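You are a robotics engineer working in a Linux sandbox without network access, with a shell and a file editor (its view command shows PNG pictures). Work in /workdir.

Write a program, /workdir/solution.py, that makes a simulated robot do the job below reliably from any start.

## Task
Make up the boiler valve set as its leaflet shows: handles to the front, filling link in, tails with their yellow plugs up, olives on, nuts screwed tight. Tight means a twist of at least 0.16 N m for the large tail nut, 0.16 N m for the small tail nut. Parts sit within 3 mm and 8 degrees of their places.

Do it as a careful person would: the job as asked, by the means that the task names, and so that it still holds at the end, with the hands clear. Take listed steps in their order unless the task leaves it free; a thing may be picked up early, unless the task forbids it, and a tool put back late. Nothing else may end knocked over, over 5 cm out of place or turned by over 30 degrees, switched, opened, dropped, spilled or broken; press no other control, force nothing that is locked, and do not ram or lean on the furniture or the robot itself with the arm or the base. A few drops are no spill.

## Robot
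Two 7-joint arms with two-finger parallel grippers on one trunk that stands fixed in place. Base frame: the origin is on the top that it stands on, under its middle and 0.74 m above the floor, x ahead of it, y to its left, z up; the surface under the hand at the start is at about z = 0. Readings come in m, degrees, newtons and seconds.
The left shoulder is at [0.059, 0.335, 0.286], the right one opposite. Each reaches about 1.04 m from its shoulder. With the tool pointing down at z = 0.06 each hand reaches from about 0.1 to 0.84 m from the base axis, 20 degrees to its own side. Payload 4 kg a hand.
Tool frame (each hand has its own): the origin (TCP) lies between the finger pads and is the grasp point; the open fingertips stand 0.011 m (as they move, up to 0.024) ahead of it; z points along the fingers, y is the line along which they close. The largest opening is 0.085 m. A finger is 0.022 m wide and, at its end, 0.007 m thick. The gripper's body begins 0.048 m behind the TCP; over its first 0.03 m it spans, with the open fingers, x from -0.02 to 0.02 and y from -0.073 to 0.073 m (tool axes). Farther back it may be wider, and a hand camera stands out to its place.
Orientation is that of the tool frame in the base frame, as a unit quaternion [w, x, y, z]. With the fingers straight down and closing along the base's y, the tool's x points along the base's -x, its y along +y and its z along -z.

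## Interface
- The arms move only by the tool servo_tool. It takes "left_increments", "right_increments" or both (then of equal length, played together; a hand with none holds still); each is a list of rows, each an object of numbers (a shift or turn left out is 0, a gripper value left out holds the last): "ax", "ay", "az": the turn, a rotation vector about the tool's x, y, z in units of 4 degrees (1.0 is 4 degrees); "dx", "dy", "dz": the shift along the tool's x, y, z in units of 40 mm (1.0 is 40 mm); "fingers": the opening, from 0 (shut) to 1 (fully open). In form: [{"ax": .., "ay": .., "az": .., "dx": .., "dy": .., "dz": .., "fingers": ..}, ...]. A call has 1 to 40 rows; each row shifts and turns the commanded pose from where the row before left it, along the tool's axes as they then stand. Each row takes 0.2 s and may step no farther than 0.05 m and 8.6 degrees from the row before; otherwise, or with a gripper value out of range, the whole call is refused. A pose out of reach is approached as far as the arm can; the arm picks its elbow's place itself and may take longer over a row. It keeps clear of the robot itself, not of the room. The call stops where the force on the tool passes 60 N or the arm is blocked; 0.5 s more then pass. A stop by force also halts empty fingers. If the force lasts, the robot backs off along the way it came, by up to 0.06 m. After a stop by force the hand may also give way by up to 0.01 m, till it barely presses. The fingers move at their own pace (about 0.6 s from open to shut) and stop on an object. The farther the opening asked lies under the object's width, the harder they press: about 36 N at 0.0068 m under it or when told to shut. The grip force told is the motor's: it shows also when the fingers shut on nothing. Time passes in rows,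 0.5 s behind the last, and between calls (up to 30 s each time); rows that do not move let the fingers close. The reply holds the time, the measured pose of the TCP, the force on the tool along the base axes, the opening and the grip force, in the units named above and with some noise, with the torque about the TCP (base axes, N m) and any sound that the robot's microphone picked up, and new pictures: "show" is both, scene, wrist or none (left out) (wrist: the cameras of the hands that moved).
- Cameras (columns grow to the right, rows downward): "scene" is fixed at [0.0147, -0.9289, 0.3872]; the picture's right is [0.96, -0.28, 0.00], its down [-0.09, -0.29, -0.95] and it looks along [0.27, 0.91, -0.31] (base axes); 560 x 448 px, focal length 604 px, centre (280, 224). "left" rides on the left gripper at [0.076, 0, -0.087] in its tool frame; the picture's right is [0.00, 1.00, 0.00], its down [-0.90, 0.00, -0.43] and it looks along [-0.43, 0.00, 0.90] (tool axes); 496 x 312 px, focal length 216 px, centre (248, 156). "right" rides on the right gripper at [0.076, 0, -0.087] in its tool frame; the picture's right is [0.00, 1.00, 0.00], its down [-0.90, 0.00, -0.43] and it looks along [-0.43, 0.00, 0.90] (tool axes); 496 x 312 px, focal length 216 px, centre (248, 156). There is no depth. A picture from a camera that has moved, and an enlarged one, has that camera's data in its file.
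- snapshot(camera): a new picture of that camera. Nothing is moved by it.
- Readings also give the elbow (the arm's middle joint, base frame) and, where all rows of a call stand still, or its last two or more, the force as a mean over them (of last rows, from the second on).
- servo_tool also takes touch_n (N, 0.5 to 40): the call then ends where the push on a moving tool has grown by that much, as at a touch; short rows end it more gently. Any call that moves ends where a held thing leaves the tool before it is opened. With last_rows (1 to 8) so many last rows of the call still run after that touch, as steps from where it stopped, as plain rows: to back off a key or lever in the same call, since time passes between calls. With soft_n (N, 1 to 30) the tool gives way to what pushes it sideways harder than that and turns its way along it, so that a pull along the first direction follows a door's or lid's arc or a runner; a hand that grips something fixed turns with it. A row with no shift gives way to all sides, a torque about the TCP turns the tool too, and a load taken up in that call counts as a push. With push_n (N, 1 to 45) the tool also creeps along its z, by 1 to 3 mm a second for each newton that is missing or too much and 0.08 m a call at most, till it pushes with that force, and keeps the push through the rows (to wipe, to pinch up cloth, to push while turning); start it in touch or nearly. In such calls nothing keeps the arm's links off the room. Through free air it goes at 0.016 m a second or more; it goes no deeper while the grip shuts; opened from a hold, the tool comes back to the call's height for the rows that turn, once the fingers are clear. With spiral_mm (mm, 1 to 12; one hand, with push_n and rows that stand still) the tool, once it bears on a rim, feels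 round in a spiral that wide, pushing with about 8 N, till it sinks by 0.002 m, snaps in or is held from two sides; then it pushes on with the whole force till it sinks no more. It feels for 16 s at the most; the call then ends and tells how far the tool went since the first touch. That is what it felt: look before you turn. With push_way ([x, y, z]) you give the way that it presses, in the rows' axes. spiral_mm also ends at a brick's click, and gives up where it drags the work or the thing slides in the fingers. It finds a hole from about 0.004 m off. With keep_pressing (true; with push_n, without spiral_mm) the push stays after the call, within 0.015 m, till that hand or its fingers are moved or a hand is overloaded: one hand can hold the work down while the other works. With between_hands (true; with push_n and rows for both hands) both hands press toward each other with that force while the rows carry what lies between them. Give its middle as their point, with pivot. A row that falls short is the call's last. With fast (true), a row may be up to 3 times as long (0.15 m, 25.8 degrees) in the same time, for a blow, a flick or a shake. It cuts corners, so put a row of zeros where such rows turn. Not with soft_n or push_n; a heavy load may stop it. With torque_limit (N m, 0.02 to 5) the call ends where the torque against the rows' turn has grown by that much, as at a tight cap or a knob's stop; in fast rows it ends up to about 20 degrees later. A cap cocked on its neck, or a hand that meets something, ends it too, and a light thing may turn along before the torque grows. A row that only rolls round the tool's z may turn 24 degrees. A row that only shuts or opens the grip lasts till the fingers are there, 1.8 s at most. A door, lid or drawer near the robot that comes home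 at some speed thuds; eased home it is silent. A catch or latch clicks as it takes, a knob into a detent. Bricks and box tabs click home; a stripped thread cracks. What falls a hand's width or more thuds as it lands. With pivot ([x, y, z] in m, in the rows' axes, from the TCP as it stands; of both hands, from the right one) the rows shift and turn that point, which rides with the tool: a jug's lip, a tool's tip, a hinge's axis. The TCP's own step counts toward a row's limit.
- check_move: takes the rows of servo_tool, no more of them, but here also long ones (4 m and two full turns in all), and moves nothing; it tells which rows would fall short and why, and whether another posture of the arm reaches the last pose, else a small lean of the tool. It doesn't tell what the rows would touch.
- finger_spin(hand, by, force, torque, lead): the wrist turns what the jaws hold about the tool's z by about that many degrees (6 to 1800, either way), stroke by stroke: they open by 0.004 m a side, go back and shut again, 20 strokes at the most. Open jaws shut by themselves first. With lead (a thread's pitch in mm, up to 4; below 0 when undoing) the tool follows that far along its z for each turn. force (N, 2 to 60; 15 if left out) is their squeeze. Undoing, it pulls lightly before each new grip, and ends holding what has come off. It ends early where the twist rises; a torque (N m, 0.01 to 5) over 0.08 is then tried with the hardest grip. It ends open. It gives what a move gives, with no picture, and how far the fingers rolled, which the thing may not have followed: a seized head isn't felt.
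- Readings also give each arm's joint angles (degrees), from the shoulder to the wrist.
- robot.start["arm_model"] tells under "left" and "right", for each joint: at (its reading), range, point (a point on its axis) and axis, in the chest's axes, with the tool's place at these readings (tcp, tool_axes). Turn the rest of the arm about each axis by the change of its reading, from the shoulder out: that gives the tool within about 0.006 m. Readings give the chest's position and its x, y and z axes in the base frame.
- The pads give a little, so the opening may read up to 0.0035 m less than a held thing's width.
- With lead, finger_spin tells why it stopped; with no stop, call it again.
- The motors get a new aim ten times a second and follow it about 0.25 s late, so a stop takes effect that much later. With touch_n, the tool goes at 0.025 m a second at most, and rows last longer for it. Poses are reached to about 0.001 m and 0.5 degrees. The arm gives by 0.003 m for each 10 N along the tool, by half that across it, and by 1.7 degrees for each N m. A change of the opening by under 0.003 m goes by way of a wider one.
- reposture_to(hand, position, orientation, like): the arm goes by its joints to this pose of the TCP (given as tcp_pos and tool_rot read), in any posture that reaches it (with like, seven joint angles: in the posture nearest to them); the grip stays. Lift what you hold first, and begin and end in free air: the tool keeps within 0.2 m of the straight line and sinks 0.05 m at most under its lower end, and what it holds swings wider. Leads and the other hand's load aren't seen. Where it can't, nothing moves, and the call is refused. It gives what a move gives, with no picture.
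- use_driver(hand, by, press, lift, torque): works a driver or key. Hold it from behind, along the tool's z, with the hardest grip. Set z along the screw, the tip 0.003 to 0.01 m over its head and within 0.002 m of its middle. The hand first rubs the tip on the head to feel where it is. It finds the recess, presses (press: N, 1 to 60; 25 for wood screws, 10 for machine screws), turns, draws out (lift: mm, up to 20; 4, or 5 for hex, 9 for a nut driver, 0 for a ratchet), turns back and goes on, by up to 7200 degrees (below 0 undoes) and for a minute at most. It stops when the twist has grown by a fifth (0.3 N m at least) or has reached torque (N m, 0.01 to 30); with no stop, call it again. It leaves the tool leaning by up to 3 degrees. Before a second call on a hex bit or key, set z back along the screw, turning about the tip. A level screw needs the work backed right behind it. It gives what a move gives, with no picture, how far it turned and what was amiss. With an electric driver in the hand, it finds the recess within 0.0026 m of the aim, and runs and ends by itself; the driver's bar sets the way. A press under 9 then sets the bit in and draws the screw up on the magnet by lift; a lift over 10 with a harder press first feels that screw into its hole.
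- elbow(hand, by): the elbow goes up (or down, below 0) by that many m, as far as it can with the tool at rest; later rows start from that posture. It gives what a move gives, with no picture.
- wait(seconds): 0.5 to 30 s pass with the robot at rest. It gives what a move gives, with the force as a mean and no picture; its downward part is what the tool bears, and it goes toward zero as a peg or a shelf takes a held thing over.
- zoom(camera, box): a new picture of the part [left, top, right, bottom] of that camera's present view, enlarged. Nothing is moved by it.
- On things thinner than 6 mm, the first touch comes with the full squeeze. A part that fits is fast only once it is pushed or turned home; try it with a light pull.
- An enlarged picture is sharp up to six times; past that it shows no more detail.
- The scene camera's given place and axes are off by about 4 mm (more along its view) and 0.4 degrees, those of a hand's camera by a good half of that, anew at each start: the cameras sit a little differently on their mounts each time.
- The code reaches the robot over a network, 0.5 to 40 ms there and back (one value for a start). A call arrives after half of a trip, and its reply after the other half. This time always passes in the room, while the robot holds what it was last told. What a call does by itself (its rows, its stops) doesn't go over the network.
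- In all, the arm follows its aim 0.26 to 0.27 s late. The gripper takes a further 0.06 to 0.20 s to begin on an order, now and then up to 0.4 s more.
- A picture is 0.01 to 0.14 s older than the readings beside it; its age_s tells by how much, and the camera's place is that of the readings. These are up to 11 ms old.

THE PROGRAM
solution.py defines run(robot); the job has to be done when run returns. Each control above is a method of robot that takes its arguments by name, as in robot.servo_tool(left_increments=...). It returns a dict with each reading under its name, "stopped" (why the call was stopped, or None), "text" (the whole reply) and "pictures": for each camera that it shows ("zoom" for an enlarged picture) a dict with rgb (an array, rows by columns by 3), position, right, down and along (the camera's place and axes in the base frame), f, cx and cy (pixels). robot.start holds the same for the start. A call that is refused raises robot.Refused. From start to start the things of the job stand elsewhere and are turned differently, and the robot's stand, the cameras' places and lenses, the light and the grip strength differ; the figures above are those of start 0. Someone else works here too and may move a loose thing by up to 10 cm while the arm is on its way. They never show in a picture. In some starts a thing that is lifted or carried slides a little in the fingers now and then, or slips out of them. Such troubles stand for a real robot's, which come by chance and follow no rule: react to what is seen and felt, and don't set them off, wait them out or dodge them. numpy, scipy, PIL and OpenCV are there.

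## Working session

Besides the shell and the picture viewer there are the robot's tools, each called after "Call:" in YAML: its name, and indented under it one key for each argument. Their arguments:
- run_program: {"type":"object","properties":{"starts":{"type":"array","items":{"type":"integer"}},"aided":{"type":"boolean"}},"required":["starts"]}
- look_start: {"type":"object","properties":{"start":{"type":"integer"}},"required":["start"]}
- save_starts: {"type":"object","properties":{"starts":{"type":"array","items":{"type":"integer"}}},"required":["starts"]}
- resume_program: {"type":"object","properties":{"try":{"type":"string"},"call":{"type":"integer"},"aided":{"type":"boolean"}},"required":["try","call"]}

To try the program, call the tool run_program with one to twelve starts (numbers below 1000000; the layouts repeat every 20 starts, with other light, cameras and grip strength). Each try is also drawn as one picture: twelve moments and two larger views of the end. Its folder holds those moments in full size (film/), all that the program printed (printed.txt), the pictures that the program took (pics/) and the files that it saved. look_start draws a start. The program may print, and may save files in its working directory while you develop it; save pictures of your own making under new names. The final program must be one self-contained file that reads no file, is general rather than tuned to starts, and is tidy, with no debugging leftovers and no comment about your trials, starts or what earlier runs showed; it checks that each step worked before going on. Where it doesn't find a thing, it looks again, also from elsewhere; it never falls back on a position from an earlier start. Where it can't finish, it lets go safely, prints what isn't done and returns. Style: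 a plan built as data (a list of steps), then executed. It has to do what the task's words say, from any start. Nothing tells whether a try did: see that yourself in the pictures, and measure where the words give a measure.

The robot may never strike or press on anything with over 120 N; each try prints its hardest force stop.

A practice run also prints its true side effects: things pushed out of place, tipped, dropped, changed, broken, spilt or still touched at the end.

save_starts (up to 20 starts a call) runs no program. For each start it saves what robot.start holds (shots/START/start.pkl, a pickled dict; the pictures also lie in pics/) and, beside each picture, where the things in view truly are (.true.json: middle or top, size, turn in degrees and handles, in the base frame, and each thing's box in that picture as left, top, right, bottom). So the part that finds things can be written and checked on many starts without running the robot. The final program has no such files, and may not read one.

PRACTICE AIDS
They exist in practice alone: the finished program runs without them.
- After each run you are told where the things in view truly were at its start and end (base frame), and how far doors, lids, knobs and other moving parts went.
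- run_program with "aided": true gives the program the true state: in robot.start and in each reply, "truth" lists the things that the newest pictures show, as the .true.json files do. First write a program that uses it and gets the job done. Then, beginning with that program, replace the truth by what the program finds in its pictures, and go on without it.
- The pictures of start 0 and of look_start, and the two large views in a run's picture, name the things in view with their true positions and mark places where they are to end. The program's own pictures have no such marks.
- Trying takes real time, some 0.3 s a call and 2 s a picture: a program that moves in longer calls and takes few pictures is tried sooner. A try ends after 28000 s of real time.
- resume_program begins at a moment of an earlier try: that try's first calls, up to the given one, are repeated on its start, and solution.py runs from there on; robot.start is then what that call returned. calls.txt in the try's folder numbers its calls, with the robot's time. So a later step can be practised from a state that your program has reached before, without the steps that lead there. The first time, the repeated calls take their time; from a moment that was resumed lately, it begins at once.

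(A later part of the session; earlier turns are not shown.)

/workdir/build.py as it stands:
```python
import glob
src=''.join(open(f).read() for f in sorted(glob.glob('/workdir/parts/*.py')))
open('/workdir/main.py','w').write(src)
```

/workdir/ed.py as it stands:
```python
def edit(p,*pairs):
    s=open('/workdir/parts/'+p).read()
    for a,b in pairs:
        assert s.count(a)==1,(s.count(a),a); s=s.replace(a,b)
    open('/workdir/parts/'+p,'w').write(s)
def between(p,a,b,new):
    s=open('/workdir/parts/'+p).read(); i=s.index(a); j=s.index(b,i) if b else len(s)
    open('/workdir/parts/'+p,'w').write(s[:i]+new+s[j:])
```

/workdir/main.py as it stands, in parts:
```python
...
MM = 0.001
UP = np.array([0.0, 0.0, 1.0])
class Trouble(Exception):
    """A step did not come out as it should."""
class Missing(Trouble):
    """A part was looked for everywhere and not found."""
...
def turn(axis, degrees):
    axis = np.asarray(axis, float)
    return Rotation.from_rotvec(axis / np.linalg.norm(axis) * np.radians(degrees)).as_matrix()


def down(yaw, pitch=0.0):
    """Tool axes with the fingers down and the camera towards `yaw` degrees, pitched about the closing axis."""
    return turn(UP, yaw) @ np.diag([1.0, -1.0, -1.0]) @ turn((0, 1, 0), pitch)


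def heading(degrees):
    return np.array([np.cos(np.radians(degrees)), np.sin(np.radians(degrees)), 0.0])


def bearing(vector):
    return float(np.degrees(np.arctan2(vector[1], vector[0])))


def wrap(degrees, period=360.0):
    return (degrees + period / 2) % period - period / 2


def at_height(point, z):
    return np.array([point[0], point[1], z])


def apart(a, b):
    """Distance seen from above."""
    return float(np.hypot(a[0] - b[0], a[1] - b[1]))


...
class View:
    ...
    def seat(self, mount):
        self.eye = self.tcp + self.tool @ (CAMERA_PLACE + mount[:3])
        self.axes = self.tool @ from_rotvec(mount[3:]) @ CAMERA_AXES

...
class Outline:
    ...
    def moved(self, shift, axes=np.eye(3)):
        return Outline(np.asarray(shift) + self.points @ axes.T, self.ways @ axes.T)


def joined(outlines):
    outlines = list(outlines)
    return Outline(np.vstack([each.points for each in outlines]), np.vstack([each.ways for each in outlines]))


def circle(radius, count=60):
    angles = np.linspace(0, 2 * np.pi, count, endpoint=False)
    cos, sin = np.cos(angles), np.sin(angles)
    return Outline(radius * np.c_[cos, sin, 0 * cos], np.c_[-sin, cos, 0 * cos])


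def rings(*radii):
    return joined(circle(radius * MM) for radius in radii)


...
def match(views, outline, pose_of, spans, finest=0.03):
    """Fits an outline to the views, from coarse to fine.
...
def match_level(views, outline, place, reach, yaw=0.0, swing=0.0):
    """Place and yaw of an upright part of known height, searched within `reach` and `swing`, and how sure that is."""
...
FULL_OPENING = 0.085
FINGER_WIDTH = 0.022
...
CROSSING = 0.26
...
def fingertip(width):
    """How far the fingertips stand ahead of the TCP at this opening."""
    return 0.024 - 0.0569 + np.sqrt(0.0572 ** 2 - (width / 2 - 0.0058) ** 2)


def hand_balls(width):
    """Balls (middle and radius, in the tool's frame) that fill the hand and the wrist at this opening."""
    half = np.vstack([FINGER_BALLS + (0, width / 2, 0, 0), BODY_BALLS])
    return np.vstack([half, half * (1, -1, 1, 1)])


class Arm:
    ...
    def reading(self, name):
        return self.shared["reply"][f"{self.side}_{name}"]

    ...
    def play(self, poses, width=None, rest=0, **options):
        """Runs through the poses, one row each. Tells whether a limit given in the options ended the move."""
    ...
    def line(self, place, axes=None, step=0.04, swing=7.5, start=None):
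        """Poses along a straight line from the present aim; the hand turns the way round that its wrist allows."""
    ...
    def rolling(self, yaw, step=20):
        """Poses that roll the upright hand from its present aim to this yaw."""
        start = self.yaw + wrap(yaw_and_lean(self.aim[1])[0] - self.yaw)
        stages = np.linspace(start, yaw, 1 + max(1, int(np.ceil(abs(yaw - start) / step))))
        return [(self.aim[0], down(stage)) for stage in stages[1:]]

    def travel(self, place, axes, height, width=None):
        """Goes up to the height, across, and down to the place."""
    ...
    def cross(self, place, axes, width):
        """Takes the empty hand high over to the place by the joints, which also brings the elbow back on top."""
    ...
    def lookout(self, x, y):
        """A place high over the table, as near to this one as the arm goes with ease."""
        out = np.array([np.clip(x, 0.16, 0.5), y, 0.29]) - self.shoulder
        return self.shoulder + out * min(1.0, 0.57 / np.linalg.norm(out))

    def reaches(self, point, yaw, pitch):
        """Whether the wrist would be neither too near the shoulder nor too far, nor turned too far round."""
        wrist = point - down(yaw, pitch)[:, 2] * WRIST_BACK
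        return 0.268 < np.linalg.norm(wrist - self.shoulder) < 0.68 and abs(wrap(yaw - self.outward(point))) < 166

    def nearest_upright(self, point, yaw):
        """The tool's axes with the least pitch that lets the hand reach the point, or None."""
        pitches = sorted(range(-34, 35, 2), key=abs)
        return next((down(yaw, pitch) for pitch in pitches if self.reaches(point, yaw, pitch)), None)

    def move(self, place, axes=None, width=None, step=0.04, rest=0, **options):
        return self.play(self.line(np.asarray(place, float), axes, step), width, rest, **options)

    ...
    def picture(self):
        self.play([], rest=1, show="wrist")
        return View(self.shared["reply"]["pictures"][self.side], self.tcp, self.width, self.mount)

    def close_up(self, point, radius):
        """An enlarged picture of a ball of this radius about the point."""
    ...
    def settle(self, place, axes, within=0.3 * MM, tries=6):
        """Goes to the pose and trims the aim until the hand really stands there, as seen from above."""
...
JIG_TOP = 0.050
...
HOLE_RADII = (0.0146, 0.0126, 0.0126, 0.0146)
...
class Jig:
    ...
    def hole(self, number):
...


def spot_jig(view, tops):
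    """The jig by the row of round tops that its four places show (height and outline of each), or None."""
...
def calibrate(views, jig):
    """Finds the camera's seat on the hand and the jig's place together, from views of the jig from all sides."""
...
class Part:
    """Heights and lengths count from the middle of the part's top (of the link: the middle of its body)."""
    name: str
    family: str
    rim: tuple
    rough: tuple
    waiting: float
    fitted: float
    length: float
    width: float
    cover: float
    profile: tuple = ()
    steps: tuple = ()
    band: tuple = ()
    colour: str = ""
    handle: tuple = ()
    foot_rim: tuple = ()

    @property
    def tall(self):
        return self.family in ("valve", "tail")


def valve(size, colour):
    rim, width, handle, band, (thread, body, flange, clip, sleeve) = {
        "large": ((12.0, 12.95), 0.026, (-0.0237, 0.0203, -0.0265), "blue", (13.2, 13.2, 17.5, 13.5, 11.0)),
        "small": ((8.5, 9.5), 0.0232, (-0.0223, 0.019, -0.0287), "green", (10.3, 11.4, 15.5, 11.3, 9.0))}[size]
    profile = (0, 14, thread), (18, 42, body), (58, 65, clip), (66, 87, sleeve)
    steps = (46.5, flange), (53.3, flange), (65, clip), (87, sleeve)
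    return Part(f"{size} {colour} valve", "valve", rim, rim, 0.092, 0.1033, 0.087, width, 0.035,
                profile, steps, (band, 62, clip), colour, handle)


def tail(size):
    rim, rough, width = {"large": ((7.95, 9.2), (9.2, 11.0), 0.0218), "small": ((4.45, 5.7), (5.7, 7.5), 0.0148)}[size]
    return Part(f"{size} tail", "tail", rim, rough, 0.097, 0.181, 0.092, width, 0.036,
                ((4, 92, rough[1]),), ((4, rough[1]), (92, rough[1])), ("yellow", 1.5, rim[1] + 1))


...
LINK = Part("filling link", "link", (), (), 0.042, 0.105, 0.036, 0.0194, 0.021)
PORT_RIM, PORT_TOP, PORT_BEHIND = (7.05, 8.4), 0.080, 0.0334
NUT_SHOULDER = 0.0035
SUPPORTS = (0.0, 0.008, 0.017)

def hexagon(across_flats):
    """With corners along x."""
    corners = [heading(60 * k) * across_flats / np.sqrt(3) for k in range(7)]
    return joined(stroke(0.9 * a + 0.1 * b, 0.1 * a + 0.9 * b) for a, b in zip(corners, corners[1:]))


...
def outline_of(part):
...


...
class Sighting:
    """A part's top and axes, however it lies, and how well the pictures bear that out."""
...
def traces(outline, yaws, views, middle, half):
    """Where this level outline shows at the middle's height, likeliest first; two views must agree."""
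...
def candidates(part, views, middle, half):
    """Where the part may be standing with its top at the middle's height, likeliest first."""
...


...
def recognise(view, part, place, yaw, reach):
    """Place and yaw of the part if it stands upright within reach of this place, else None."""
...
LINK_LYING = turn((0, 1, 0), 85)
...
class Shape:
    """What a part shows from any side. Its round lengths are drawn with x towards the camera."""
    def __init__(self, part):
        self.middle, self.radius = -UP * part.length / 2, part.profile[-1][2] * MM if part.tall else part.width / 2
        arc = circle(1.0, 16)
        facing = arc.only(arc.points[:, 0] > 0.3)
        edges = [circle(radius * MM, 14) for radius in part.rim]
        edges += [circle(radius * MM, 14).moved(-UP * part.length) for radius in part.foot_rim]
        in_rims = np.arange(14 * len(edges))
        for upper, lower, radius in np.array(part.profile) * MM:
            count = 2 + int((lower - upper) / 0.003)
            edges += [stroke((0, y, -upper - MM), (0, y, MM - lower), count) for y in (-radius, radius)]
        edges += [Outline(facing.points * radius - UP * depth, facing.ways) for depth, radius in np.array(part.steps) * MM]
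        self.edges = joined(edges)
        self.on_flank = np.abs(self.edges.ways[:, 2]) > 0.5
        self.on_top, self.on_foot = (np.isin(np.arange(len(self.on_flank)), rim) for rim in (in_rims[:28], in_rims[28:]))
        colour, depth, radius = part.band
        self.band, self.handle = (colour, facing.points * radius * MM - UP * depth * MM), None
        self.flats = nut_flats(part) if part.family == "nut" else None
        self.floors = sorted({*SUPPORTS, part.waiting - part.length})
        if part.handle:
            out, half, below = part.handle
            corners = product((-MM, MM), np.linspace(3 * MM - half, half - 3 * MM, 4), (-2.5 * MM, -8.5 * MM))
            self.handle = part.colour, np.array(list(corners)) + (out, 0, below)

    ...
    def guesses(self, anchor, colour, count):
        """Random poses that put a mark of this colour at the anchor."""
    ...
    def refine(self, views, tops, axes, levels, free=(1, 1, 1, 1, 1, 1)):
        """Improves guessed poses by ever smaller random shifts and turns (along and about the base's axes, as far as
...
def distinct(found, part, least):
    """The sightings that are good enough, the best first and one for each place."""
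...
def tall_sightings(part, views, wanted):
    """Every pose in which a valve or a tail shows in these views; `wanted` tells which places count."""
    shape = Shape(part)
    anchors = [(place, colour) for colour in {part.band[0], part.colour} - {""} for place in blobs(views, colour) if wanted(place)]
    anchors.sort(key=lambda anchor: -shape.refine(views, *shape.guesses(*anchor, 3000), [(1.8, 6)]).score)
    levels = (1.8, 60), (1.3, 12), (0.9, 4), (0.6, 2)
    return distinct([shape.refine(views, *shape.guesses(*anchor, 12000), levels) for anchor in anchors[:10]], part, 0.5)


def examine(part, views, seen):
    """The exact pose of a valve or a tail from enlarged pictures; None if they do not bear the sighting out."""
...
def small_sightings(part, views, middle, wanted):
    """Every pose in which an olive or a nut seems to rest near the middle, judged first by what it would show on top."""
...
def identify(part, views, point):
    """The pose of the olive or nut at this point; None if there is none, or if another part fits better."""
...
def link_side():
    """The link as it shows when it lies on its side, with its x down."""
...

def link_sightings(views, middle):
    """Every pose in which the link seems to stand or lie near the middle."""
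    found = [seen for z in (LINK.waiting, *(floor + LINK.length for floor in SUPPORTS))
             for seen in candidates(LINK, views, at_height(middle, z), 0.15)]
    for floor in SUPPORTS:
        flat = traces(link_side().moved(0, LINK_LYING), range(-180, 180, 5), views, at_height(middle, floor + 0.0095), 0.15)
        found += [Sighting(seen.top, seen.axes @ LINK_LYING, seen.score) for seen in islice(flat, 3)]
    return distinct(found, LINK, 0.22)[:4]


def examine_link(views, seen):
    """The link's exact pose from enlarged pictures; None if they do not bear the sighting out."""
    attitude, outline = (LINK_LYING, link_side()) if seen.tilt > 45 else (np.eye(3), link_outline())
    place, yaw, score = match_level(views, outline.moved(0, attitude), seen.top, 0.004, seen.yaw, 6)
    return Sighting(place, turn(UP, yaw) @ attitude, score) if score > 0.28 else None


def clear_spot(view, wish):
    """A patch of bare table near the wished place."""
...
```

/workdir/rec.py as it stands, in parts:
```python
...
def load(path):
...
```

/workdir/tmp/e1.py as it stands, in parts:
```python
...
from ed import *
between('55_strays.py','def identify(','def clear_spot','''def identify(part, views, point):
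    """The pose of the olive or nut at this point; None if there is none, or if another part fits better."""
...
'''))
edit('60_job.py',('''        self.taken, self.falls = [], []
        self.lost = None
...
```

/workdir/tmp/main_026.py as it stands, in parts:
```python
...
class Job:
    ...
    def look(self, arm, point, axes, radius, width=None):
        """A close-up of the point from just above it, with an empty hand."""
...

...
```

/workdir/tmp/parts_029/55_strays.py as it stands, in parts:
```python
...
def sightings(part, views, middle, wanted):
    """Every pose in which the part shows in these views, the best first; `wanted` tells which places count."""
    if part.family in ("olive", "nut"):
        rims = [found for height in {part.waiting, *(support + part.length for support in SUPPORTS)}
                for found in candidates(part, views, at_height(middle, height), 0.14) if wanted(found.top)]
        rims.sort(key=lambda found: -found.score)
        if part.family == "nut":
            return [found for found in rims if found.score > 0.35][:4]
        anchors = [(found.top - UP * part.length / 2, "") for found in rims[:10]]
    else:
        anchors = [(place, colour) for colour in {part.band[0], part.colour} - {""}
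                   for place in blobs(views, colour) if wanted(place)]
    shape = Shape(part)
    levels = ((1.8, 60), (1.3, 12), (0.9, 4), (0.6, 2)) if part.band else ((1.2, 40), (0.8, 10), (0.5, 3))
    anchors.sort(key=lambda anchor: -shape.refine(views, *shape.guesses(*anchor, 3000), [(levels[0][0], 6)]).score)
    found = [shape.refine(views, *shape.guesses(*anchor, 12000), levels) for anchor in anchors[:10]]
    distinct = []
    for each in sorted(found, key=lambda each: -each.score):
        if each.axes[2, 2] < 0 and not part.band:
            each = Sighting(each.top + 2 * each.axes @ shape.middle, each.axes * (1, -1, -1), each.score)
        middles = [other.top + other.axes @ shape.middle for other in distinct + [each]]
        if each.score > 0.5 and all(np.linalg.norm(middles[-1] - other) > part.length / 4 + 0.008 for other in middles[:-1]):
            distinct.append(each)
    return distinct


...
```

```bash
cd /workdir && python3 - <<'E'
from ed import *
between('55_strays.py','def link_sightings','def examine_link','''def link_sightings(views, middle):
    """Every pose in which the link seems to stand or lie near the middle."""
    standing = [seen for z in upright_heights(LINK) for seen in candidates(LINK, views, at_height(middle, z), 0.15)]
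    side = link_side().moved(0, LINK_LYING)
    lying = [Sighting(seen.top, seen.axes @ LINK_LYING, seen.score) for floor in SUPPORTS
             for seen in islice(traces(side, range(-180, 180, 5), views, at_height(middle, floor + 0.0095), 0.15), 3)]
    return sorted(distinct(standing, LINK, 0.22)[:3] + distinct(lying, LINK, 0.22)[:2], key=lambda seen: -seen.score)


''')
edit('50_parts.py',('''def hexagon(across_flats):''','''def upright_heights(part):
    """Where the part's top is when it stands in its place on the board, on the table, the jig's foot or the board."""
    return [part.waiting, *(support + part.length for support in SUPPORTS)]


def hexagon(across_flats):'''),
("""    foot_rim: tuple = ()

    @property""","""    foot_rim: tuple = ()
    grips: tuple = ()

    @property"""),
("""                profile, steps, (band, 62, clip), colour, handle)
""","""                profile, steps, (band, 62, clip), colour, handle, grips=grips)
"""),
("""    return Part(f"{size} {colour} valve",""","""    grips = (0.022, width), (0.061, 2 * flange * MM), (0.088, 2 * sleeve * MM)
    return Part(f"{size} {colour} valve","""),
("""("yellow", 1.5, rim[1] + 1))
""","""("yellow", 1.5, rim[1] + 1),
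                grips=tuple((depth, width) for depth in (0.036, 0.057, 0.078)))
"""),
('''    """Heights and lengths count from the middle of the part's top (of the link: the middle of its body)."""''',
'''    """Heights and lengths count from the middle of the part's top (of the link: the middle of its body).

    waiting, fitted: the top's height on the board and in the set. width, cover: where the fingers hold it and how
    far down. grips: the same (as cover, width) for a long part that has fallen. The rest is how it looks, in mm:
    radii of its rims, round lengths (from, to, radius), steps (depth, radius), a coloured band (depth, radius).
    """'''),
("PORT_RIM, PORT_TOP","COLLARS_DEPTH, COLLARS_WIDTH = 0.021, 0.081\nPORT_RIM, PORT_TOP"),
)
edit('55_strays.py',("self.floors = sorted({*SUPPORTS, part.waiting - part.length})","self.floors = sorted({round(z - part.length, 4) for z in upright_heights(part)})"))
E
cat > parts/60_job.py <<'E'


# ---------------------------------------------------------------- the job

@dataclass(frozen=True)
class Step:
    part: Part
    station: int

    def __str__(self):
        return f"{self.part.name} at place {self.station + 1}"


VALVES = (valve("large", "red"), valve("small", "red"), valve("small", "blue"), valve("large", "blue"))
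SIZES = ("large", "small", "small", "large")
PLAN = ([Step(part, station) for station, part in enumerate(VALVES)] + [Step(LINK, 2)]
        + [Step(make(size), station) for make in (tail, olive, nut) for station, size in enumerate(SIZES)])

ATTEMPTS = 8
PALM = 0.0481
RUN_DOWN, NUT_TIGHT_TOP = 1380, 0.1132
TORQUES = (0.25, 0.25, 0.22, 0.22, 0.2, 0.2)
LOOK_POINT = np.array([0.03, 0.0, 0.062])
LOOKOUTS = ((0.34, 0.24), (0.26, 0.33), (0.34, 0.42))
CALIBRATION_POSES = ((180, 0.13, -0.02), (90, 0.17, -0.01), (0, 0.13, -0.02), (0, 0.2, 0.04), (-80, 0.17, -0.01))
NUDGES = np.array([(0, 0, 0), (-1.5, 0, 0), (1.5, 0, 0), (0, 1.2, 0), (0, -1.2, 0), (-3, 0, 0), (3, 0, 0)]) * MM
# How much narrower than a part the fingers may close on it, and how far the hand may lean to stand it on the table.
SLACK = {"valve": 0.007, "link": 0.0035, "tail": 0.0035, "olive": 0.0015, "nut": 0.0035}
LEANS = {"valve": (-55, 55), "link": (-40, 55), "tail": (-55, 55), "olive": (-28, 55), "nut": (-28, 55)}
# Boxes (x, y from the jig; half sizes; height) that cover the wall, the leaning leaflet and the crate.
SURROUNDINGS = ((0.6, 0, 0.2, 2, 2), (0.29, 0, 0.12, 0.22, 0.07), (0.305, 0, 0.1, 0.22, 0.14), (0.32, 0, 0.08, 0.22, 0.21),
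                (0.34, 0, 0.065, 0.22, 0.27), (0.1, -0.8, 0.3, 0.28, 0.06))


@dataclass
class Grip:
    """Where the TCP goes to take a part, the tool's axes, and how wide the part is there."""
    place: np.ndarray
    axes: np.ndarray
    width: float

    def unlike(self, other):
        """About how far the fingers stand from where they do in the other grip."""
        fingers = np.linalg.norm(self.axes[:, 2] - other.axes[:, 2])
        closing = np.linalg.norm(np.cross(self.axes[:, 1], other.axes[:, 1]))
        return np.linalg.norm(self.place - other.place) + 0.04 * fingers + 0.03 * closing


@dataclass
class Hold:
    """A held part with its top and axes in the tool's frame."""
    part: Part
    place: np.ndarray
    axes: np.ndarray

    def balls(self):
        radius = {"valve": 0.032, "link": 0.042}.get(self.part.family, self.part.width / 2)
        return np.c_[self.place - np.linspace(0, self.part.length, 5)[:, None] * self.axes[:, 2], np.full(5, radius)]


def grip_at(tips, axes, floor, width):
    """The grip that brings the fingertips here. Where they would touch the floor, their lower corners come nearer."""
    slope = axes[2, 0]
    lowest = floor + FINGER_WIDTH / 2 * abs(slope) + MM
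    if abs(slope) > 0.15:
        tips = tips + axes[:, 0] * np.clip(max(lowest - tips[2], 0) / slope, -0.006, 0.006)
    return Grip(at_height(tips, max(tips[2], lowest)) - axes[:, 2] * fingertip(width), axes, width)


def standing_pitch(axis):
    """The pitch at which the hand holds a part upright whose axis lies this way in the tool's frame."""
    return float(np.degrees(np.arctan2(axis[0], -axis[2])))


def fallen_grips(part, seen, axes):
    """The grips that a hand with these axes has on a part in any pose, the one nearest to its top first."""
    axis, fingers = seen.axes[:, 2], axes[:, 2]
    if part.family == "link":
        collars = seen.top - axis * COLLARS_DEPTH
        floor = seen.top[2] - 0.0095 if seen.tilt > 45 else min(seen.top[2] - 0.025, SUPPORTS[-1])
        return [grip_at(collars + fingers * 0.008, axes, floor, COLLARS_WIDTH)]
    floor = max(Shape(part).lowest(seen.top, axis), 0) + 0.5 * MM
    if not part.tall:
        return [grip_at(seen.top - axis * 0.55 * part.length + fingers * 0.004, axes, floor, part.width)]
    along, back = axis @ fingers, FINGER_WIDTH / 2 * abs(axis @ axes[:, 0])
    return [grip_at(seen.top - axis * (cover + 0.007 * along - back) + fingers * 0.007, axes, floor, width)
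            for cover, width in part.grips[:0 if along > 0.5 else 1 if along < -0.5 else None]]


def fits_fingers(part, opening):
    """Whether fingers at this opening can be holding the part."""
    return opening > part.width - SLACK[part.family]


class Job:
    def __init__(self, robot):
        shared = {"reply": robot.start}
        self.left, self.right = Arm(robot, "left", shared), Arm(robot, "right", shared)
        self.jig = self.origin = None
        self.tops = [(JIG_TOP, circle(radius - 0.3 * MM)) for radius in HOLE_RADII]
        self.hold = None
        self.surveys, self.benches = {}, {}
        self.taken, self.failed, self.in_doubt = [], [], set()
        self.falls = {step.part: [] for step in PLAN}

    def debug(self, *what):
        pass

    # getting about

    def park(self, arm):
        place = np.array([0.40, 0.55 * arm.way, 0.32])
        if apart(arm.tcp, place) > 0.01:
            arm.cross(place, down(0), FULL_OPENING / 2)

    def take_turn(self, arm):
        self.park(self.left if arm is self.right else self.right)

    def picture_from(self, arm, x, y):
        arm.cross(arm.lookout(x, y), down(0, 15), None if self.hold else FULL_OPENING)
        return arm.picture()

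    def find_jig(self, arm):
        for x, y in ((0.3, 0.0), (0.36, 0.1), (0.36, -0.1), (0.24, 0.0)):
            jig = spot_jig(self.picture_from(arm, x, y), self.tops)
            if jig is not None:
                self.jig = jig
                return
        raise Trouble("the jig is not to be seen")

    def get_ready(self, arm):
        """Finds the jig, and how this hand's camera sits, from views of the jig's holes."""
        self.take_turn(arm)
        for left in reversed(range(3)):
            try:
                if self.jig is None:
                    self.find_jig(arm)
                views = []
                for yaw, height, offset in CALIBRATION_POSES:
                    yaw *= -arm.way
                    go = arm.move if views else arm.cross
                    go(at_height(self.jig.middle + heading(yaw) * offset, height), down(yaw), FULL_OPENING)
                    views.append(arm.picture())
                arm.mount, self.jig = calibrate(views, self.jig)
                self.origin = self.jig.middle if self.origin is None else self.origin
                return
            except Trouble:
                self.jig = None
                if not left:
                    raise

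    def room(self, place, axes, width):
        """The least gap that the hand and its load keep from the surroundings, the jig and what stands in it."""
        balls = np.vstack([hand_balls(width)] + ([self.hold.balls()] if self.hold else []))
        middles, radii = place + balls[:, :3] @ axes.T, balls[:, 3]
        boxes = [(self.origin[0] + x, self.origin[1] + y, *size) for x, y, *size in SURROUNDINGS]
        for station, (height, _) in enumerate(self.tops):
            boxes += [(*self.jig.hole(station)[:2], *size)
                      for size in ((0.024, 0.04, JIG_TOP), (0.035, 0.018, min(height, PORT_TOP)), (0.012, 0.012, height))]
        boxes = np.array(boxes)[:, None]
        outside = np.dstack([np.abs(middles[:, :2] - boxes[..., :2]) - boxes[..., 2:4], middles[:, 2] - boxes[..., 4]])
        gaps = np.linalg.norm(np.maximum(outside, 0), axis=-1) - radii
        return min(gaps.min(), (middles[:, 2] - radii)[balls[:, 2] < -0.04].min())

    def carry(self, arm, place, axes, lowest):
        """Takes the held part over to the place, no higher than it takes to keep clear."""
        for height in np.arange(lowest, 0.31, 0.015):
            path = arm.line(at_height(place, height), axes, 0.015, start=(at_height(arm.aim[0], height), arm.aim[1]))
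            if min(self.room(*pose, arm.width) for pose in path) > -MM:
                break
        self.debug("carry", arm, self.hold.part, None, (height - lowest) * 1000)
        arm.travel(place, axes, height)
        self.check_hold(arm)

    def bench(self, arm, near=None):
        """A bare patch of table behind the board on this arm's side; the last one, if the part to be moved is there."""
        if near is None or arm not in self.benches or apart(near, self.benches[arm]) > 0.06:
            wish = at_height(self.origin + (0.23, 0.37 * arm.way, 0), 0.0)
            self.benches[arm] = clear_spot(self.picture_from(arm, *wish[:2]), wish)
        return self.benches[arm]

    # finding

    def find(self, arm, part, thorough):
        """Place and yaw of an upright part of this kind, from a close look. A fallen one is first stood up."""
        for _ in range(5):
            for seen, stray in self.likely(arm, part, thorough):
                failures = len(self.failures(seen.top))
                if seen.tilt < 10 and failures < 2 and (found := self.look_closely(arm, part, seen)):
                    return found
                if stray and failures < 6 and self.rescue(arm, part, seen):
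                    break
            else:
                raise Missing(f"the {part.name} is not to be seen" + " standing on its board" * (not thorough))
        raise Trouble(f"the {part.name} does not stand up")

    def failures(self, top):
        return [grip for place, grip in self.failed if np.linalg.norm(place - top) < 0.01]

    def usual_grip(self, arm, part, place, yaw):
        """The grip in which an upright part is fitted; None if there is no reach or no room for it."""
        outward = arm.outward(place)
        facing = {"valve": outward + np.clip(wrap(yaw - outward), -165, 165), "link": yaw + 90,
                  "nut": outward + wrap(yaw - outward, 60)}.get(part.family, 0)
        axes = arm.nearest_upright(place, facing)
        if axes is None:
            return None
        floor = SUPPORTS[-1] if abs(place[2] - part.waiting) < MM else place[2] - part.length
        grip = grip_at(place + (axes[:, 2] - UP) * part.cover / 2, axes, floor, part.width)
        return grip if self.room(grip.place, axes, part.width + 0.012) > 0 else None

    def look_closely(self, arm, part, seen):
        grip = self.usual_grip(arm, part, seen.top, seen.yaw if part.family == "link" else 0)
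        if grip is None or self.room(seen.top - grip.axes @ LOOK_POINT, grip.axes, part.width + 0.02) < 0:
            return None
        arm.cross(seen.top - grip.axes @ LOOK_POINT, grip.axes, part.width + 0.02)
        view = arm.close_up(seen.top, 0.045 if part.family in ("valve", "link") else 0.03)
        found = recognise(view, part, seen.top, seen.yaw, 0.008)
        self.debug("confirm", arm, part, None, (seen.top * 1000, found))
        return found if found and self.usual_grip(arm, part, *found) else None

    def likely(self, arm, part, thorough):
        """Sightings of such a part, and whether each was examined: where one fell, on its board, there once more, and
        then ever farther afield. Unless the search is thorough, it leaves out all but the board and falls at the jig."""
        def around(points):
            return ((seen, True) for point in points for seen in self.strays(arm, part, point))

        way = 1 if part.family in ("valve", "link") else -1
        falls = [point for point in self.falls[part] if thorough or abs(point[1] - self.jig.middle[1]) < 0.15]
        board = ((seen, False) for _ in range(2) for seen in self.surveyed(arm, part, way))
        afield = [self.origin + (x, y * way, 0) for y in (0.3, 0.08, 0.5, -0.14) for x in (0, 0.18, -0.18) if thorough]
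        return chain(around(falls[:3]), board, around(afield))

    def surveyed(self, arm, part, way):
        """Where such a part may stand on the board on this side. Pictures in which none was found are not kept."""
        if way not in self.surveys:
            self.surveys[way] = [self.picture_from(arm, x, y * way) for x, y in LOOKOUTS]
            self.taken = []
        for seen in candidates(part, self.surveys[way], np.array([0.33, 0.33 * way, part.waiting]), (0.22, 0.3)):
            if self.is_loose(part, seen.top) and all(apart(seen.top, gone) > 0.008 for gone in self.taken):
                yield seen
        self.surveys.pop(way, None)

    def note_fall(self, part, point):
        self.falls[part] = [point] + [fall for fall in self.falls[part] if apart(fall, point) > 0.05]
        self.surveys = {}

    def is_loose(self, part, point):
        """Whether such a part here would not be one of those already fitted."""
        return point[2] < 0.03 or all(apart(point, self.jig.hole(station)) > 0.04
                                      for station, (height, _) in enumerate(self.tops) if height > part.fitted - 0.003)

    def inspect(self, arm, point, radius):
        """Enlarged pictures of the point from three sides."""
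        views = []
        for dx, dy in ((-0.03, 0.14), (-0.18, 0.0), (-0.03, -0.14)):
            place = arm.lookout(point[0] + dx, point[1] + dy)
            arm.cross(place, down(0, 15 if point[0] > place[0] else 0), FULL_OPENING)
            views.append(arm.close_up(point, radius))
        return views

    def strays(self, arm, part, point):
        """Parts of this kind near the point in whatever pose, each borne out by a second look."""
        def wanted(place):
            return self.is_loose(part, place)

        views = self.inspect(arm, at_height(point, 0.03), 0.125)
        found = (link_sightings(views, point) if part.family == "link" else
                 tall_sightings(part, views, wanted) if part.tall else small_sightings(part, views, point, wanted))
        self.debug("strays", arm, part, None, (point * 1000, [(s.top * 1000, round(s.tilt), round(s.score, 2)) for s in found]))
        for seen in found:
            middle = seen.top - seen.axes[:, 2] * part.length / 2
            views = self.inspect(arm, middle, 0.06 if part.length > 0.03 else 0.02 + part.length / 2)
            seen = (examine_link(views, seen) if part.family == "link" else
                    examine(part, views, seen) if part.tall else identify(part, views, middle))
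            self.debug("examined", arm, part, None, seen and (seen.top * 1000, round(seen.tilt), round(seen.score, 2)))
            if seen and seen.tilt < 10:
                height = min(upright_heights(part), key=lambda z: abs(z - seen.top[2]))
                seen.top[2] = height if abs(height - seen.top[2]) < 0.004 else seen.top[2]
            if seen and wanted(seen.top):
                yield seen

    # handling

    def take(self, arm, part, top, axes, grip, approach):
        """Comes in on the part from the approach, feeling its way, shuts the fingers and eases the part off its seat."""
        self.failed.append((top, grip))
        blocked = arm.move(approach, step=0.01, touch_n=6) if np.linalg.norm(arm.aim[0] - approach) > MM else False
        touched = blocked or arm.move(grip.place + UP * MM, step=0.005, touch_n=6)
        if touched and np.linalg.norm(arm.tcp - grip.place) > min(0.006, part.cover / 2):
            raise Trouble(f"something is in the way of the {part.name}")
        if touched:
            arm.move(arm.aim[0] + UP * 1.5 * MM)
        else:
            arm.settle(grip.place, grip.axes, 0.6 * MM)
        opening = arm.fingers(0)
        if not fits_fingers(part, opening) or opening > 1.2 * grip.width:
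            self.failed.append((top, grip))
            raise Trouble(f"the fingers did not close on the {part.name}")
        self.failed.pop()
        self.taken.append(top)
        tcp, tool = arm.pose()
        self.hold = Hold(part, tool.T @ (top - tcp) * (1, 0, 1), tool.T @ axes)
        self.debug("gripped", arm, part, self.hold)
        if part.family == "olive":
            arm.move(arm.aim[0] + UP * 0.004, step=0.4 * MM)
        arm.move(arm.aim[0] + UP * 0.014, step=0.005, touch_n=6 if part.family == "valve" else 3.5)
        self.check_hold(arm)

    def check_hold(self, arm):
        if not fits_fingers(self.hold.part, arm.width):
            raise Trouble(f"the {self.hold.part.name} slipped out of the fingers")

    def pick(self, arm, part, place, yaw):
        grip = self.usual_grip(arm, part, place, yaw)
        above = grip.place + UP * (part.cover + 0.006)
        arm.travel(above, grip.axes, above[2], part.width + (0.02 if part.length > 0.03 else 0.012))
        yaw = yaw if part.family in ("valve", "link") else bearing(grip.axes[:, 0])
        self.take(arm, part, place, turn(UP, yaw), grip, above)

    def measure_slide(self, arm):
        """Sees how far the held part has slid down in the fingers and notes its new place. False if it is not seen."""
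        part, (tcp, axes) = self.hold.part, arm.pose()
        least, most = -4, min(part.cover / MM, 28)
        top = tcp + axes @ self.hold.place - UP * (least + most) / 2 * MM
        view = arm.close_up(top, 0.045 if part.family == "link" else 0.025)
        best, score = match([view], outline_of(part), lambda rows: (top - rows * MM * UP, (axes @ self.hold.axes)[None]),
                            [(most - least) / 2])
        self.debug("slide", arm, part, None, (best[0] + (least + most) / 2, score))
        if score > 0.33:
            self.hold.place = axes.T @ (top - best[0] * MM * UP - tcp)
        return score > 0.33

    def rescue_grip(self, arm, part, seen):
        """The best grip on a fallen part: with room, unlike those that failed, and leaning so as to turn it upright."""
        axis = seen.axes[:, 2]
        yaws = (seen.yaw + np.arange(0, 360, {"link": 180, "nut": 60}.get(part.family, 30)) if abs(axis[2]) > 0.95
                else (bearing(axis), bearing(axis) + 180))
        options = []
        for yaw, pitch in product(yaws, range(-28, 55, 2)):
            if not arm.reaches(seen.top, yaw, pitch):
                continue
            needed = standing_pitch(axis @ down(yaw, pitch))
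            short = abs(needed - np.clip(needed, *LEANS[part.family]))
            for rank, grip in enumerate(fallen_grips(part, seen, down(yaw, pitch))):
                cost = (45 + 10 * rank if short else needed ** 2 / 125) if part.tall else short * (1 + 4 * (part is LINK))
                cost += pitch ** 2 / 125 + abs(wrap(yaw - arm.outward(seen.top))) / 20
                cost += sum(70 * np.exp(-(grip.unlike(other) / 0.018) ** 2) for other in self.failures(seen.top))
                room = self.room(grip.place, grip.axes, opening_for(grip))
                if room > -0.01:
                    options.append((cost + 8 * max(0, 4 - room / MM), grip))
        return min(options, key=lambda option: option[0])[1] if options else None

    def rescue(self, arm, part, seen):
        """Takes a fallen part to the bench and turns it upright there, or nearer to that. False if it is out of reach."""
        grip = self.rescue_grip(arm, part, seen)
        if grip is None:
            return False
        bench = self.bench(arm, seen.top)
        approach = grip.place - grip.axes[:, 2] * 0.04
        arm.cross(at_height(approach, CROSSING), grip.axes, opening_for(grip))
        self.debug("rescue", arm, part, None, (grip.place * 1000, round(bearing(grip.axes[:, 0])), round(np.degrees(np.arcsin(grip.axes[2, 0])))))
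        self.take(arm, part, seen.top, seen.axes, grip, approach)
        self.set_down(arm, bench)
        return True

    def set_down(self, arm, bench):
        """Puts the held part on the bench as nearly upright as the hand can lean; a long one stands or else lies flat."""
        part, axis = self.hold.part, self.hold.axes[:, 2]
        needed = standing_pitch(axis)
        pitch, yaws = np.clip(needed, *LEANS[part.family]), arm.yaw + np.arange(-180, 180, 10)
        if part.tall and abs(needed - pitch) > 2:
            pitch, yaws = needed - 90 * np.sign(needed), [90 * arm.way * np.sign(needed)]
        upright = abs(down(0, pitch)[2] @ axis)
        middle = at_height(bench, upright * part.length / 2 + np.sqrt(max(0, 1 - upright ** 2)) * part.width / 2)

        def pose(yaw):
            return middle - down(yaw, pitch) @ (self.hold.place - axis * part.length / 2), down(yaw, pitch)

        def cost(yaw):
            cramped = max(0, 0.01 - self.room(*pose(yaw), arm.width + 0.02)) / MM
            return 1000 * (not arm.reaches(pose(yaw)[0], yaw, pitch)) + 20 * cramped + abs(wrap(yaw - arm.yaw))

        rest, axes = pose(min(yaws, key=cost))
        self.carry(arm, rest + UP * (0.05 if part.handle and upright < 0.9 else 0.025), axes, part.waiting + part.length + 0.03)
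        arm.move(rest - UP * 0.008, step=0.003, touch_n=3)
        self.debug("set down", arm, part, self.hold, (round(needed), round(bearing(axes[:, 0])), (arm.tcp - rest) * 1000))
        self.hold = None
        self.note_fall(part, bench)
        width = arm.width
        arm.play([], width + 0.004, rest=3)
        arm.fingers(width + 0.02)
        self.withdraw(arm)

    def withdraw(self, arm):
        """Draws the fingers back from what is between them, and takes the hand up."""
        arm.move(arm.aim[0] - arm.aim[1][:, 2] * 0.045, step=0.015)
        arm.move(at_height(arm.aim[0], max(arm.aim[0][2], 0.22)), step=0.025)

    def let_go(self, arm, part):
        """After trouble: sets a part that is still held down on the bench, and takes the hand up."""
        arm.aim, self.surveys = arm.pose(), {}
        arm.play([], rest=3)
        if self.hold and fits_fingers(part, arm.width):
            if not arm.move(arm.aim[0] + UP * max(0.0, 0.225 - arm.aim[0][2]), step=0.005, touch_n=15):
                self.check_hold(arm)
                self.set_down(arm, self.bench(arm))
        if self.hold:
            self.hold = None
            self.note_fall(part, arm.tcp)
        if arm.tcp[2] < 0.215:
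            if arm.reading("gripper_force") > 8:
                arm.fingers(arm.width + 0.01)
            self.withdraw(arm)

    # fitting

    def target(self, step):
        """The middle of the opening or the top that takes this step's part, and its outline."""
        if step.part.family == "link":
            middle = (self.jig.hole(2) + self.jig.hole(3)) / 2 + heading(self.jig.yaw) * PORT_BEHIND
            return at_height(middle, PORT_TOP), joined(rings(*PORT_RIM).moved((0, y, 0)) for y in (-0.033, 0.033))
        height, outline = self.tops[step.station]
        return at_height(self.jig.hole(step.station), height), outline

    def pose_over(self, point, gap, yaw):
        """The hand's pose that holds the part upright with its foot this far above the point."""
        axes = turn(UP, yaw) @ self.hold.axes.T
        return point + UP * (self.hold.part.length + gap) - axes @ self.hold.place, axes

    def sight_target(self, arm, step):
        """Brings the part near its place and looks at that closely. Gives the place and the yaw for the part."""
        part = step.part
        clear = 0.14 if part.tall else max(0.115, *(height for height, _ in self.tops)) + 0.012
        for again in (False, True):
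            if again:
                self.find_jig(arm)
            point, outline = self.target(step)
            yaw = self.jig.yaw + 90 * (part.family == "nut")
            place, axes = self.pose_over(at_height(point - heading(yaw) * 0.04, clear), 0, yaw)
            self.carry(arm, place, axes, place[2])
            view = arm.close_up(point, 0.05 if part.family == "link" else 0.025)
            point, seen_yaw, score = match_level([view], outline, point, 0.006, self.jig.yaw, 4 * (part.family == "link"))
            self.debug("target", arm, part, self.hold, (point * 1000, seen_yaw, score))
            if score > 0.4:
                yaw = seen_yaw if part.family == "link" else yaw
                arm.move(*self.pose_over(at_height(point, clear), 0, yaw))
                return point, yaw
        raise Trouble(f"the place for the {part.name} is not to be seen")

    def fit(self, arm, step):
        """Lowers the held part into its place; where it meets the rim, tries again a little to one side."""
        part = step.part
        point, yaw = self.sight_target(arm, step)
        depth = point[2] + part.length - part.fitted
        on_tail = part.family in ("olive", "nut")
        for nudge in NUDGES:
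            self.check_hold(arm)
            if not self.measure_slide(arm) and on_tail and nudge.any():
                raise Trouble(f"the {part.name} sits askew in the fingers")
            arm.move(*self.pose_over(point, 0.014, yaw), step=0.01)
            hover, axes = self.pose_over(point + turn(UP, yaw) @ nudge, 0.005, yaw)
            arm.move(hover + UP * MM, step=0.004)
            arm.settle(hover, axes, 0.4 * MM)
            self.debug("hover", arm, part, self.hold)
            for force in (5, 8, 12):
                poses = [arm.aim]
                if part.family == "olive" and force == 5:
                    poses += arm.line(arm.aim[0] - UP * 0.016, step=1.2 * MM)
                poses += arm.line(at_height(arm.aim[0], hover[2] - depth - 0.008), step=0.003, start=poses[-1])
                arm.play(poses[1:], touch_n=force)
                self.check_hold(arm)
                sunk = hover[2] - 0.005 - arm.tcp[2]
                self.debug("down", arm, part, None, (depth - sunk) * 1000)
                if sunk < 0.004 or depth - sunk < (0.009 if on_tail else 0.002):
                    break
            if depth - sunk < (0.012 if on_tail else 0.004):
                self.hold = None
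                arm.fingers(part.width + 0.008)
                return point, yaw
            arm.move(at_height(arm.aim[0], hover[2] + 0.006), step=0.005, touch_n=15)
        raise Trouble(f"the {part.name} does not go home")

    def is_seated(self, arm, step, point):
        """Whether a look from above shows the valve, link or tail standing home over this point."""
        part = step.part
        top = at_height(point, part.fitted)
        axes = down(self.jig.yaw + 90 * (part.family == "link"))
        place = top - axes @ LOOK_POINT
        arm.move(at_height(arm.aim[0], max(arm.aim[0][2], place[2])), step=0.02)
        arm.travel(place, axes, arm.aim[0][2], part.width + 0.02)
        found = recognise(arm.close_up(top, 0.045), part, top, self.jig.yaw, 0.008)
        self.debug("seated", arm, part, None, found and ((found[0] - top) * 1000, found[1] - self.jig.yaw))
        return bool(found) and apart(found[0], top) < (0.005 if part.family == "tail" else 0.002) and (
            abs(wrap(found[1] - self.jig.yaw)) < 7)

    def feels(self, arm, part, point):
        """Whether the fingers, which stand astride the tail under this point, feel the olive or nut round its foot."""
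        grip = at_height(point, 0.1075 if part.family == "olive" else 0.111) - arm.aim[1][:, 2] * fingertip(part.width)
        arm.move(grip, step=0.005, touch_n=5)
        felt = fits_fingers(part, arm.fingers(0))
        self.debug("felt", arm, part, None, felt)
        if felt and part.family == "nut":
            arm.play(arm.rolling(arm.yaw - 35, 5), rest=1, torque_limit=TORQUES[0])
        arm.fingers(part.width + 0.008)
        arm.move(at_height(arm.aim[0], 0.205), step=0.02)
        return felt

    def found_in_place(self, arm, step):
        """After trouble at the jig: the place and yaw of the step's part if it is there after all, else None."""
        part = step.part
        point, outline = self.target(step)
        if part.family not in ("olive", "nut"):
            axes = down(self.jig.yaw + 90 * (part.family == "link"))
            arm.cross(at_height(point, CROSSING), axes, part.width + 0.02)
            return (point, self.jig.yaw) if self.is_seated(arm, step, point) else None
        arm.cross(point + UP * 0.055, down(self.jig.yaw), part.width + 0.01)
        point, _, score = match_level([arm.close_up(point, 0.025)], outline, point, 0.006)
        if score < 0.4:
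            self.find_jig(arm)
            raise Trouble(f"the place for the {part.name} is not to be seen")
        axes = down(self.jig.yaw, -20 * (part.family == "olive"))
        arm.move(at_height(point - axes[:, 2] * fingertip(part.width), arm.aim[0][2]), axes)
        return (point, arm.yaw) if self.feels(arm, part, point) else None

    def tighten(self, arm, part, top, yaw):
        """Screws the nut down stroke by stroke, with the tail between the fingers, and then slowly up to the torque."""
        opening, turned, met, torques = part.width + 0.006, 0.0, False, list(TORQUES)
        while torques:
            slow = met or turned > RUN_DOWN - 30
            start = self.jig.yaw + 100 if slow else arm.outward(top) + 120
            start += wrap(yaw - start, 60)
            high = top - UP * (PALM - 0.028)
            arm.play(arm.line(high, down(yaw), step=0.015), opening)
            arm.play(arm.rolling(start) + arm.line(top - UP * (PALM - 0.005), start=(high, down(start)), step=0.012))
            arm.settle(top - UP * (PALM - 0.002), down(start), 0.6 * MM)
            arm.move(at_height(arm.aim[0], arm.aim[0][2] + top[2] - PALM - 1.5 * MM * slow - arm.tcp[2]))
            arm.fingers(0)
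            end = start - (100 if slow else min(240, RUN_DOWN - turned))
            stop = arm.play(arm.rolling(end, 3 if slow else 20), rest=1, torque_limit=torques.pop(0) if slow else TORQUES[0])
            met, on_nut, yaw = "torque" in (stop or ""), arm.width > part.width - 0.003, arm.yaw
            turned += start - yaw
            self.debug("stroke", arm, part, None, (round(turned), (stop or "")[:70]))
            arm.fingers(opening)
            if slow and met and on_nut:
                break
        else:
            raise Trouble(f"the {part.name} does not come tight")
        arm.move(at_height(top, 0.205), step=0.02)
        point = at_height(top, NUT_TIGHT_TOP)
        place, _, score = match_level([arm.close_up(point, 0.025)], outline_of(part), point, 0.005)
        self.debug("tight", arm, part, None, ((place - point) * 1000, score))
        if score > 0.3 and apart(place, point) > 2 * MM:
            raise Trouble(f"the {part.name} binds before it is down")

    # the steps

    def attempt(self, arm, step, thorough):
        part = step.part
        self.take_turn(arm)
        placed = self.found_in_place(arm, step) if step in self.in_doubt else None
        self.in_doubt.discard(step)
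        if not placed:
            self.pick(arm, part, *self.find(arm, part, thorough))
            placed = self.fit(arm, step)
            if not (part.family == "nut" or (self.feels(arm, part, placed[0]) if part.family == "olive"
                                             else self.is_seated(arm, step, placed[0]))):
                self.note_fall(part, placed[0])
                raise Trouble(f"the {part.name} is not in its place")
        if part.family == "nut":
            self.tighten(arm, part, *placed)
        elif part.tall:
            self.tops[step.station] = (part.fitted, outline_of(part))

    def carry_out(self, step, thorough):
        """Does the step, and again as long as it fails and the part is to be had. True if it is done."""
        arm = self.left if step.part.family == "valve" or step.part is LINK and thorough else self.right
        self.failed = []
        for _ in range(ATTEMPTS if thorough else ATTEMPTS // 2):
            try:
                self.attempt(arm, step, thorough)
                return True
            except Trouble as trouble:
                print(f"{step}: {trouble}")
                self.debug("trouble", arm, step.part, None, trouble)
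                if apart(arm.tcp, self.jig.hole(step.station)) < 0.08:
                    self.in_doubt.add(step)
                self.recover(arm, step.part)
                if isinstance(trouble, Missing):
                    break
        return False

    def recover(self, arm, part):
        for _ in range(3):
            try:
                return self.let_go(arm, part)
            except Trouble as trouble:
                print(f"while letting go: {trouble}")


def run(robot):
    """Works through the plan. Within one of the leaflet's stages, a step whose part has gone astray waits till last."""
    job = Job(robot)
    left_to_do = list(PLAN)
    try:
        for arm in (job.right, job.left):
            job.get_ready(arm)
        for family, stage in groupby(PLAN, key=lambda step: step.part.family):
            for thorough, step in product((False, True, True), stage):
                if step in left_to_do and job.carry_out(step, thorough):
                    left_to_do.remove(step)
            if any(step.part.family == family for step in left_to_do):
                break
    except Trouble as trouble:
        print(trouble)
    for arm in (job.left, job.right):
        try:
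            job.park(arm)
        except Trouble as trouble:
            print(trouble)
    print("Not done: " + ", ".join(map(str, left_to_do)) if left_to_do else "The valve set is made up.")
E
python3 - <<'E'
from ed import *
edit('60_job.py',('''def standing_pitch(axis):''','''def opening_for(grip):
    """Wide enough for a hexagon's corners too."""
    return min(1.16 * grip.width + 0.01, FULL_OPENING)


def standing_pitch(axis):'''))
edit('55_strays.py',("""    return distinct([shape.refine(views, *shape.guesses(*anchor, 12000), levels) for anchor in anchors[:10]], part, 0.5)
""","""    found = [shape.refine(views, *shape.guesses(*anchor, 12000), levels) for anchor in anchors[:10]]
    return sorted(distinct(found, part, 0.5), key=lambda seen: seen.tilt < 20)
"""))
E
python3 build.py; python3 -m pyflakes main.py 2>&1 | head; python3 -c "import main"
```

```text
python3.13: No module named pyflakes
```

```bash
cd /workdir && python3 - <<'E'
from ed import *
edit('60_job.py',("""        radius = {"valve": 0.032, "link": 0.042}.get(self.part.family, self.part.width / 2)
        return np.c_[self.place - np.linspace(0, self.part.length, 5)[:, None] * self.axes[:, 2], np.full(5, radius)]
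""","""        radius = 0.03 if self.part.handle else self.part.width / 2
        depths = self.part.length / 2 + max(self.part.length / 2 - radius, 0) * np.linspace(-1, 1, 5)
        return np.c_[self.place - depths[:, None] * self.axes[:, 2], np.full(5, radius)]
"""),
("arm.move(arm.aim[0] + UP * 1.5 * MM)","arm.move(arm.aim[0] + UP * MM)"))
E
python3 build.py; ls shots/0 shots/0/pics; python3 - <<'E'
import json,glob
f=glob.glob('/workdir/shots/3/**/*scene*.true.json',recursive=True)[0]
T=json.load(open(f)); print(type(T), (T if isinstance(T,list) else list(T.items()))[:2])
E
grep -h "large red valve target" runs/0*/dbg.txt | head -3 | cut -c1-200; ls runs | grep -c .; ls runs/026_start*/ | head -20
```

```text
shots/0:
pics
start.pkl

shots/0/pics:
000_left.json
000_left.png
000_left.true.json
000_right.json
000_right.png
000_right.true.json
000_scene.json
000_scene.png
000_scene.true.json
<class 'dict'> [('time_s', 0.0), ('things', [{'name': 'large red-handled valve', 'centre': [0.334, 0.336, 0.049], 'size': [0.041, 0.044, 0.087], 'yaw': -89.0, 'tilt': 0, 'foot_top_z': [0.005, 0.092], 'box': [245, 125, 262, 151]}, {'name': 'large plugged copper tail', 'centre': [0.454, -0.475, 0.051], 'size': [0.022, 0.022, 0.092], 'yaw': -91.0, 'tilt': 0, 'foot_top_z': [0.005, 0.097], 'box': [408, 353, 431, 389]}, {'name': 'large tail olive', 'centre': [0.299, -0.473, 0.028], 'size': [0.025, 0.025, 0.007], 'yaw': -91.0, 'tilt': 0, 'foot_top_z': [0.025, 0.032], 'box': [324, 392, 339, 407]}, {'name': 'small red-handled valve', 'centre': [0.336, 0.221, 0.049], 'size': [0.038, 0.04, 0.087], 'yaw': -89.0, 'tilt': 0, 'foot_top_z': [0.005, 0.092], 'box': [254, 146, 270, 172]}, {'name': 'small plugged copper tail', 'centre': [0.457, -0.289, 0.051], 'size': [0.015, 0.015, 0.092], 'yaw': -91.0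, 'tilt': 0, 'foot_top_z': [0.005, 0.097], 'box': [370, 273, 384, 305]}, {'name': 'small tail olive', 'centre': [0.302, -0.287, 0.029], 'size': [0.018, 0.018, 0.007], 'yaw': -91.0, 'tilt': 0, 'foot_top_z': [0.025, 0.032], 'box': [297, 307, 306, 316]}, {'name': 'small blue-handled valve', 'centre': [0.439, 0.223, 0.049], 'size': [0.038, 0.067, 0.087], 'yaw': -89.0, 'tilt': 0, 'foot_top_z': [0.005, 0.092], 'box': [285, 142, 310, 168]}, {'name': 'small plugged copper tail', 'centre': [0.456, -0.351, 0.051], 'size': [0.015, 0.015, 0.092], 'yaw': -91.0, 'tilt': 0, 'foot_top_z': [0.005, 0.097], 'box': [382, 298, 397, 329]}, {'name': 'small tail olive', 'centre': [0.301, -0.349, 0.029], 'size': [0.018, 0.018, 0.007], 'yaw': -91.0, 'tilt': 0, 'foot_top_z': [0.025, 0.032], 'box': [306, 333, 315, 343]}, {'name': 'large blue-handled valve', 'centre': [0.436, 0.338, 0.049], 'size': [0.041, 0.069, 0.087], 'yaw': -89.0, 'tilt': 0, 'foot_top_z': [0.005, 0.092], 'box': [274, 121, 298, 147]}, {'name': 'large plugged copper tail', 'centre': [0.455, -0.413, 0.051], 'size': [0.022, 0.022, 0.092], 'yaw': -91.0, 'tilt': 0, 'foot_top_z': [0.005, 0.097], 'box': [393, 323, 414, 359]}, {'name': 'large tail olive', 'centre': [0.3, -0.411, 0.028], 'size': [0.025, 0.025, 0.007], 'yaw': -91.0, 'tilt': 0, 'foot_top_z': [0.025, 0.032], 'box': [314, 360, 328, 374]}, {'name': 'filling link', 'centre': [0.255, 0.275, 0.029], 'size': [0.081, 0.02, 0.046], 'yaw': -89.0, 'tilt': 0, 'foot_top_z': [0.006, 0.052], 'box': [226, 150, 236, 172]}, {'name': 'large tail nut', 'centre': [0.383, -0.474, 0.026], 'size': [0.037, 0.032, 0.018], 'yaw': -95.0, 'tilt': 0, 'foot_top_z': [0.017, 0.036], 'box': [367, 378, 389, 402]}, {'name': 'small tail nut', 'centre': [0.377, -0.288, 0.026], 'size': [0.027, 0.024, 0.018], 'yaw':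 -91.0, 'tilt': 0, 'foot_top_z': [0.017, 0.036], 'box': [331, 299, 345, 313]}, {'name': 'small tail nut', 'centre': [0.376, -0.35, 0.026], 'size': [0.027, 0.024, 0.018], 'yaw': -91.0, 'tilt': 0, 'foot_top_z': [0.017, 0.036], 'box': [341, 323, 355, 339]}])]
#49 t81 large red valve target w26.0 F[-0.2, -0.1, -2.7] (array([335.37,  28.86,  50.  ]), np.float64(0.00902923725317132), 0.6669532266114799) top[295.15  28.83 216.4 ] true[0.289, 0.029, 0.172] z[0.
#51 t85 large red valve target w26.0 F[0.7, 0.0, -2.8] (array([335.64, 128.89,  50.  ]), np.float64(0.12965200748687544), 0.6841708155670876) top[295.52 130.29 213.7 ] true[0.291, 0.131, 0.17] z[0.125
#57 t87 large red valve target w26.2 F[0.1, -0.6, -1.8] (array([335.17,  28.77,  50.  ]), np.float64(-0.20136912886630048), 0.6710774446829489) top[297.32  30.22 215.2 ] true[0.293, 0.03, 0.172] z[0.1
82
runs/026_start10/:
calls.txt
dbg.txt
film
film.png
log.txt
pics
printed.txt
solution.py
v

runs/026_start11/:
calls.txt
dbg.txt
film
film.png
log.txt
pics
printed.txt
solution.py
```

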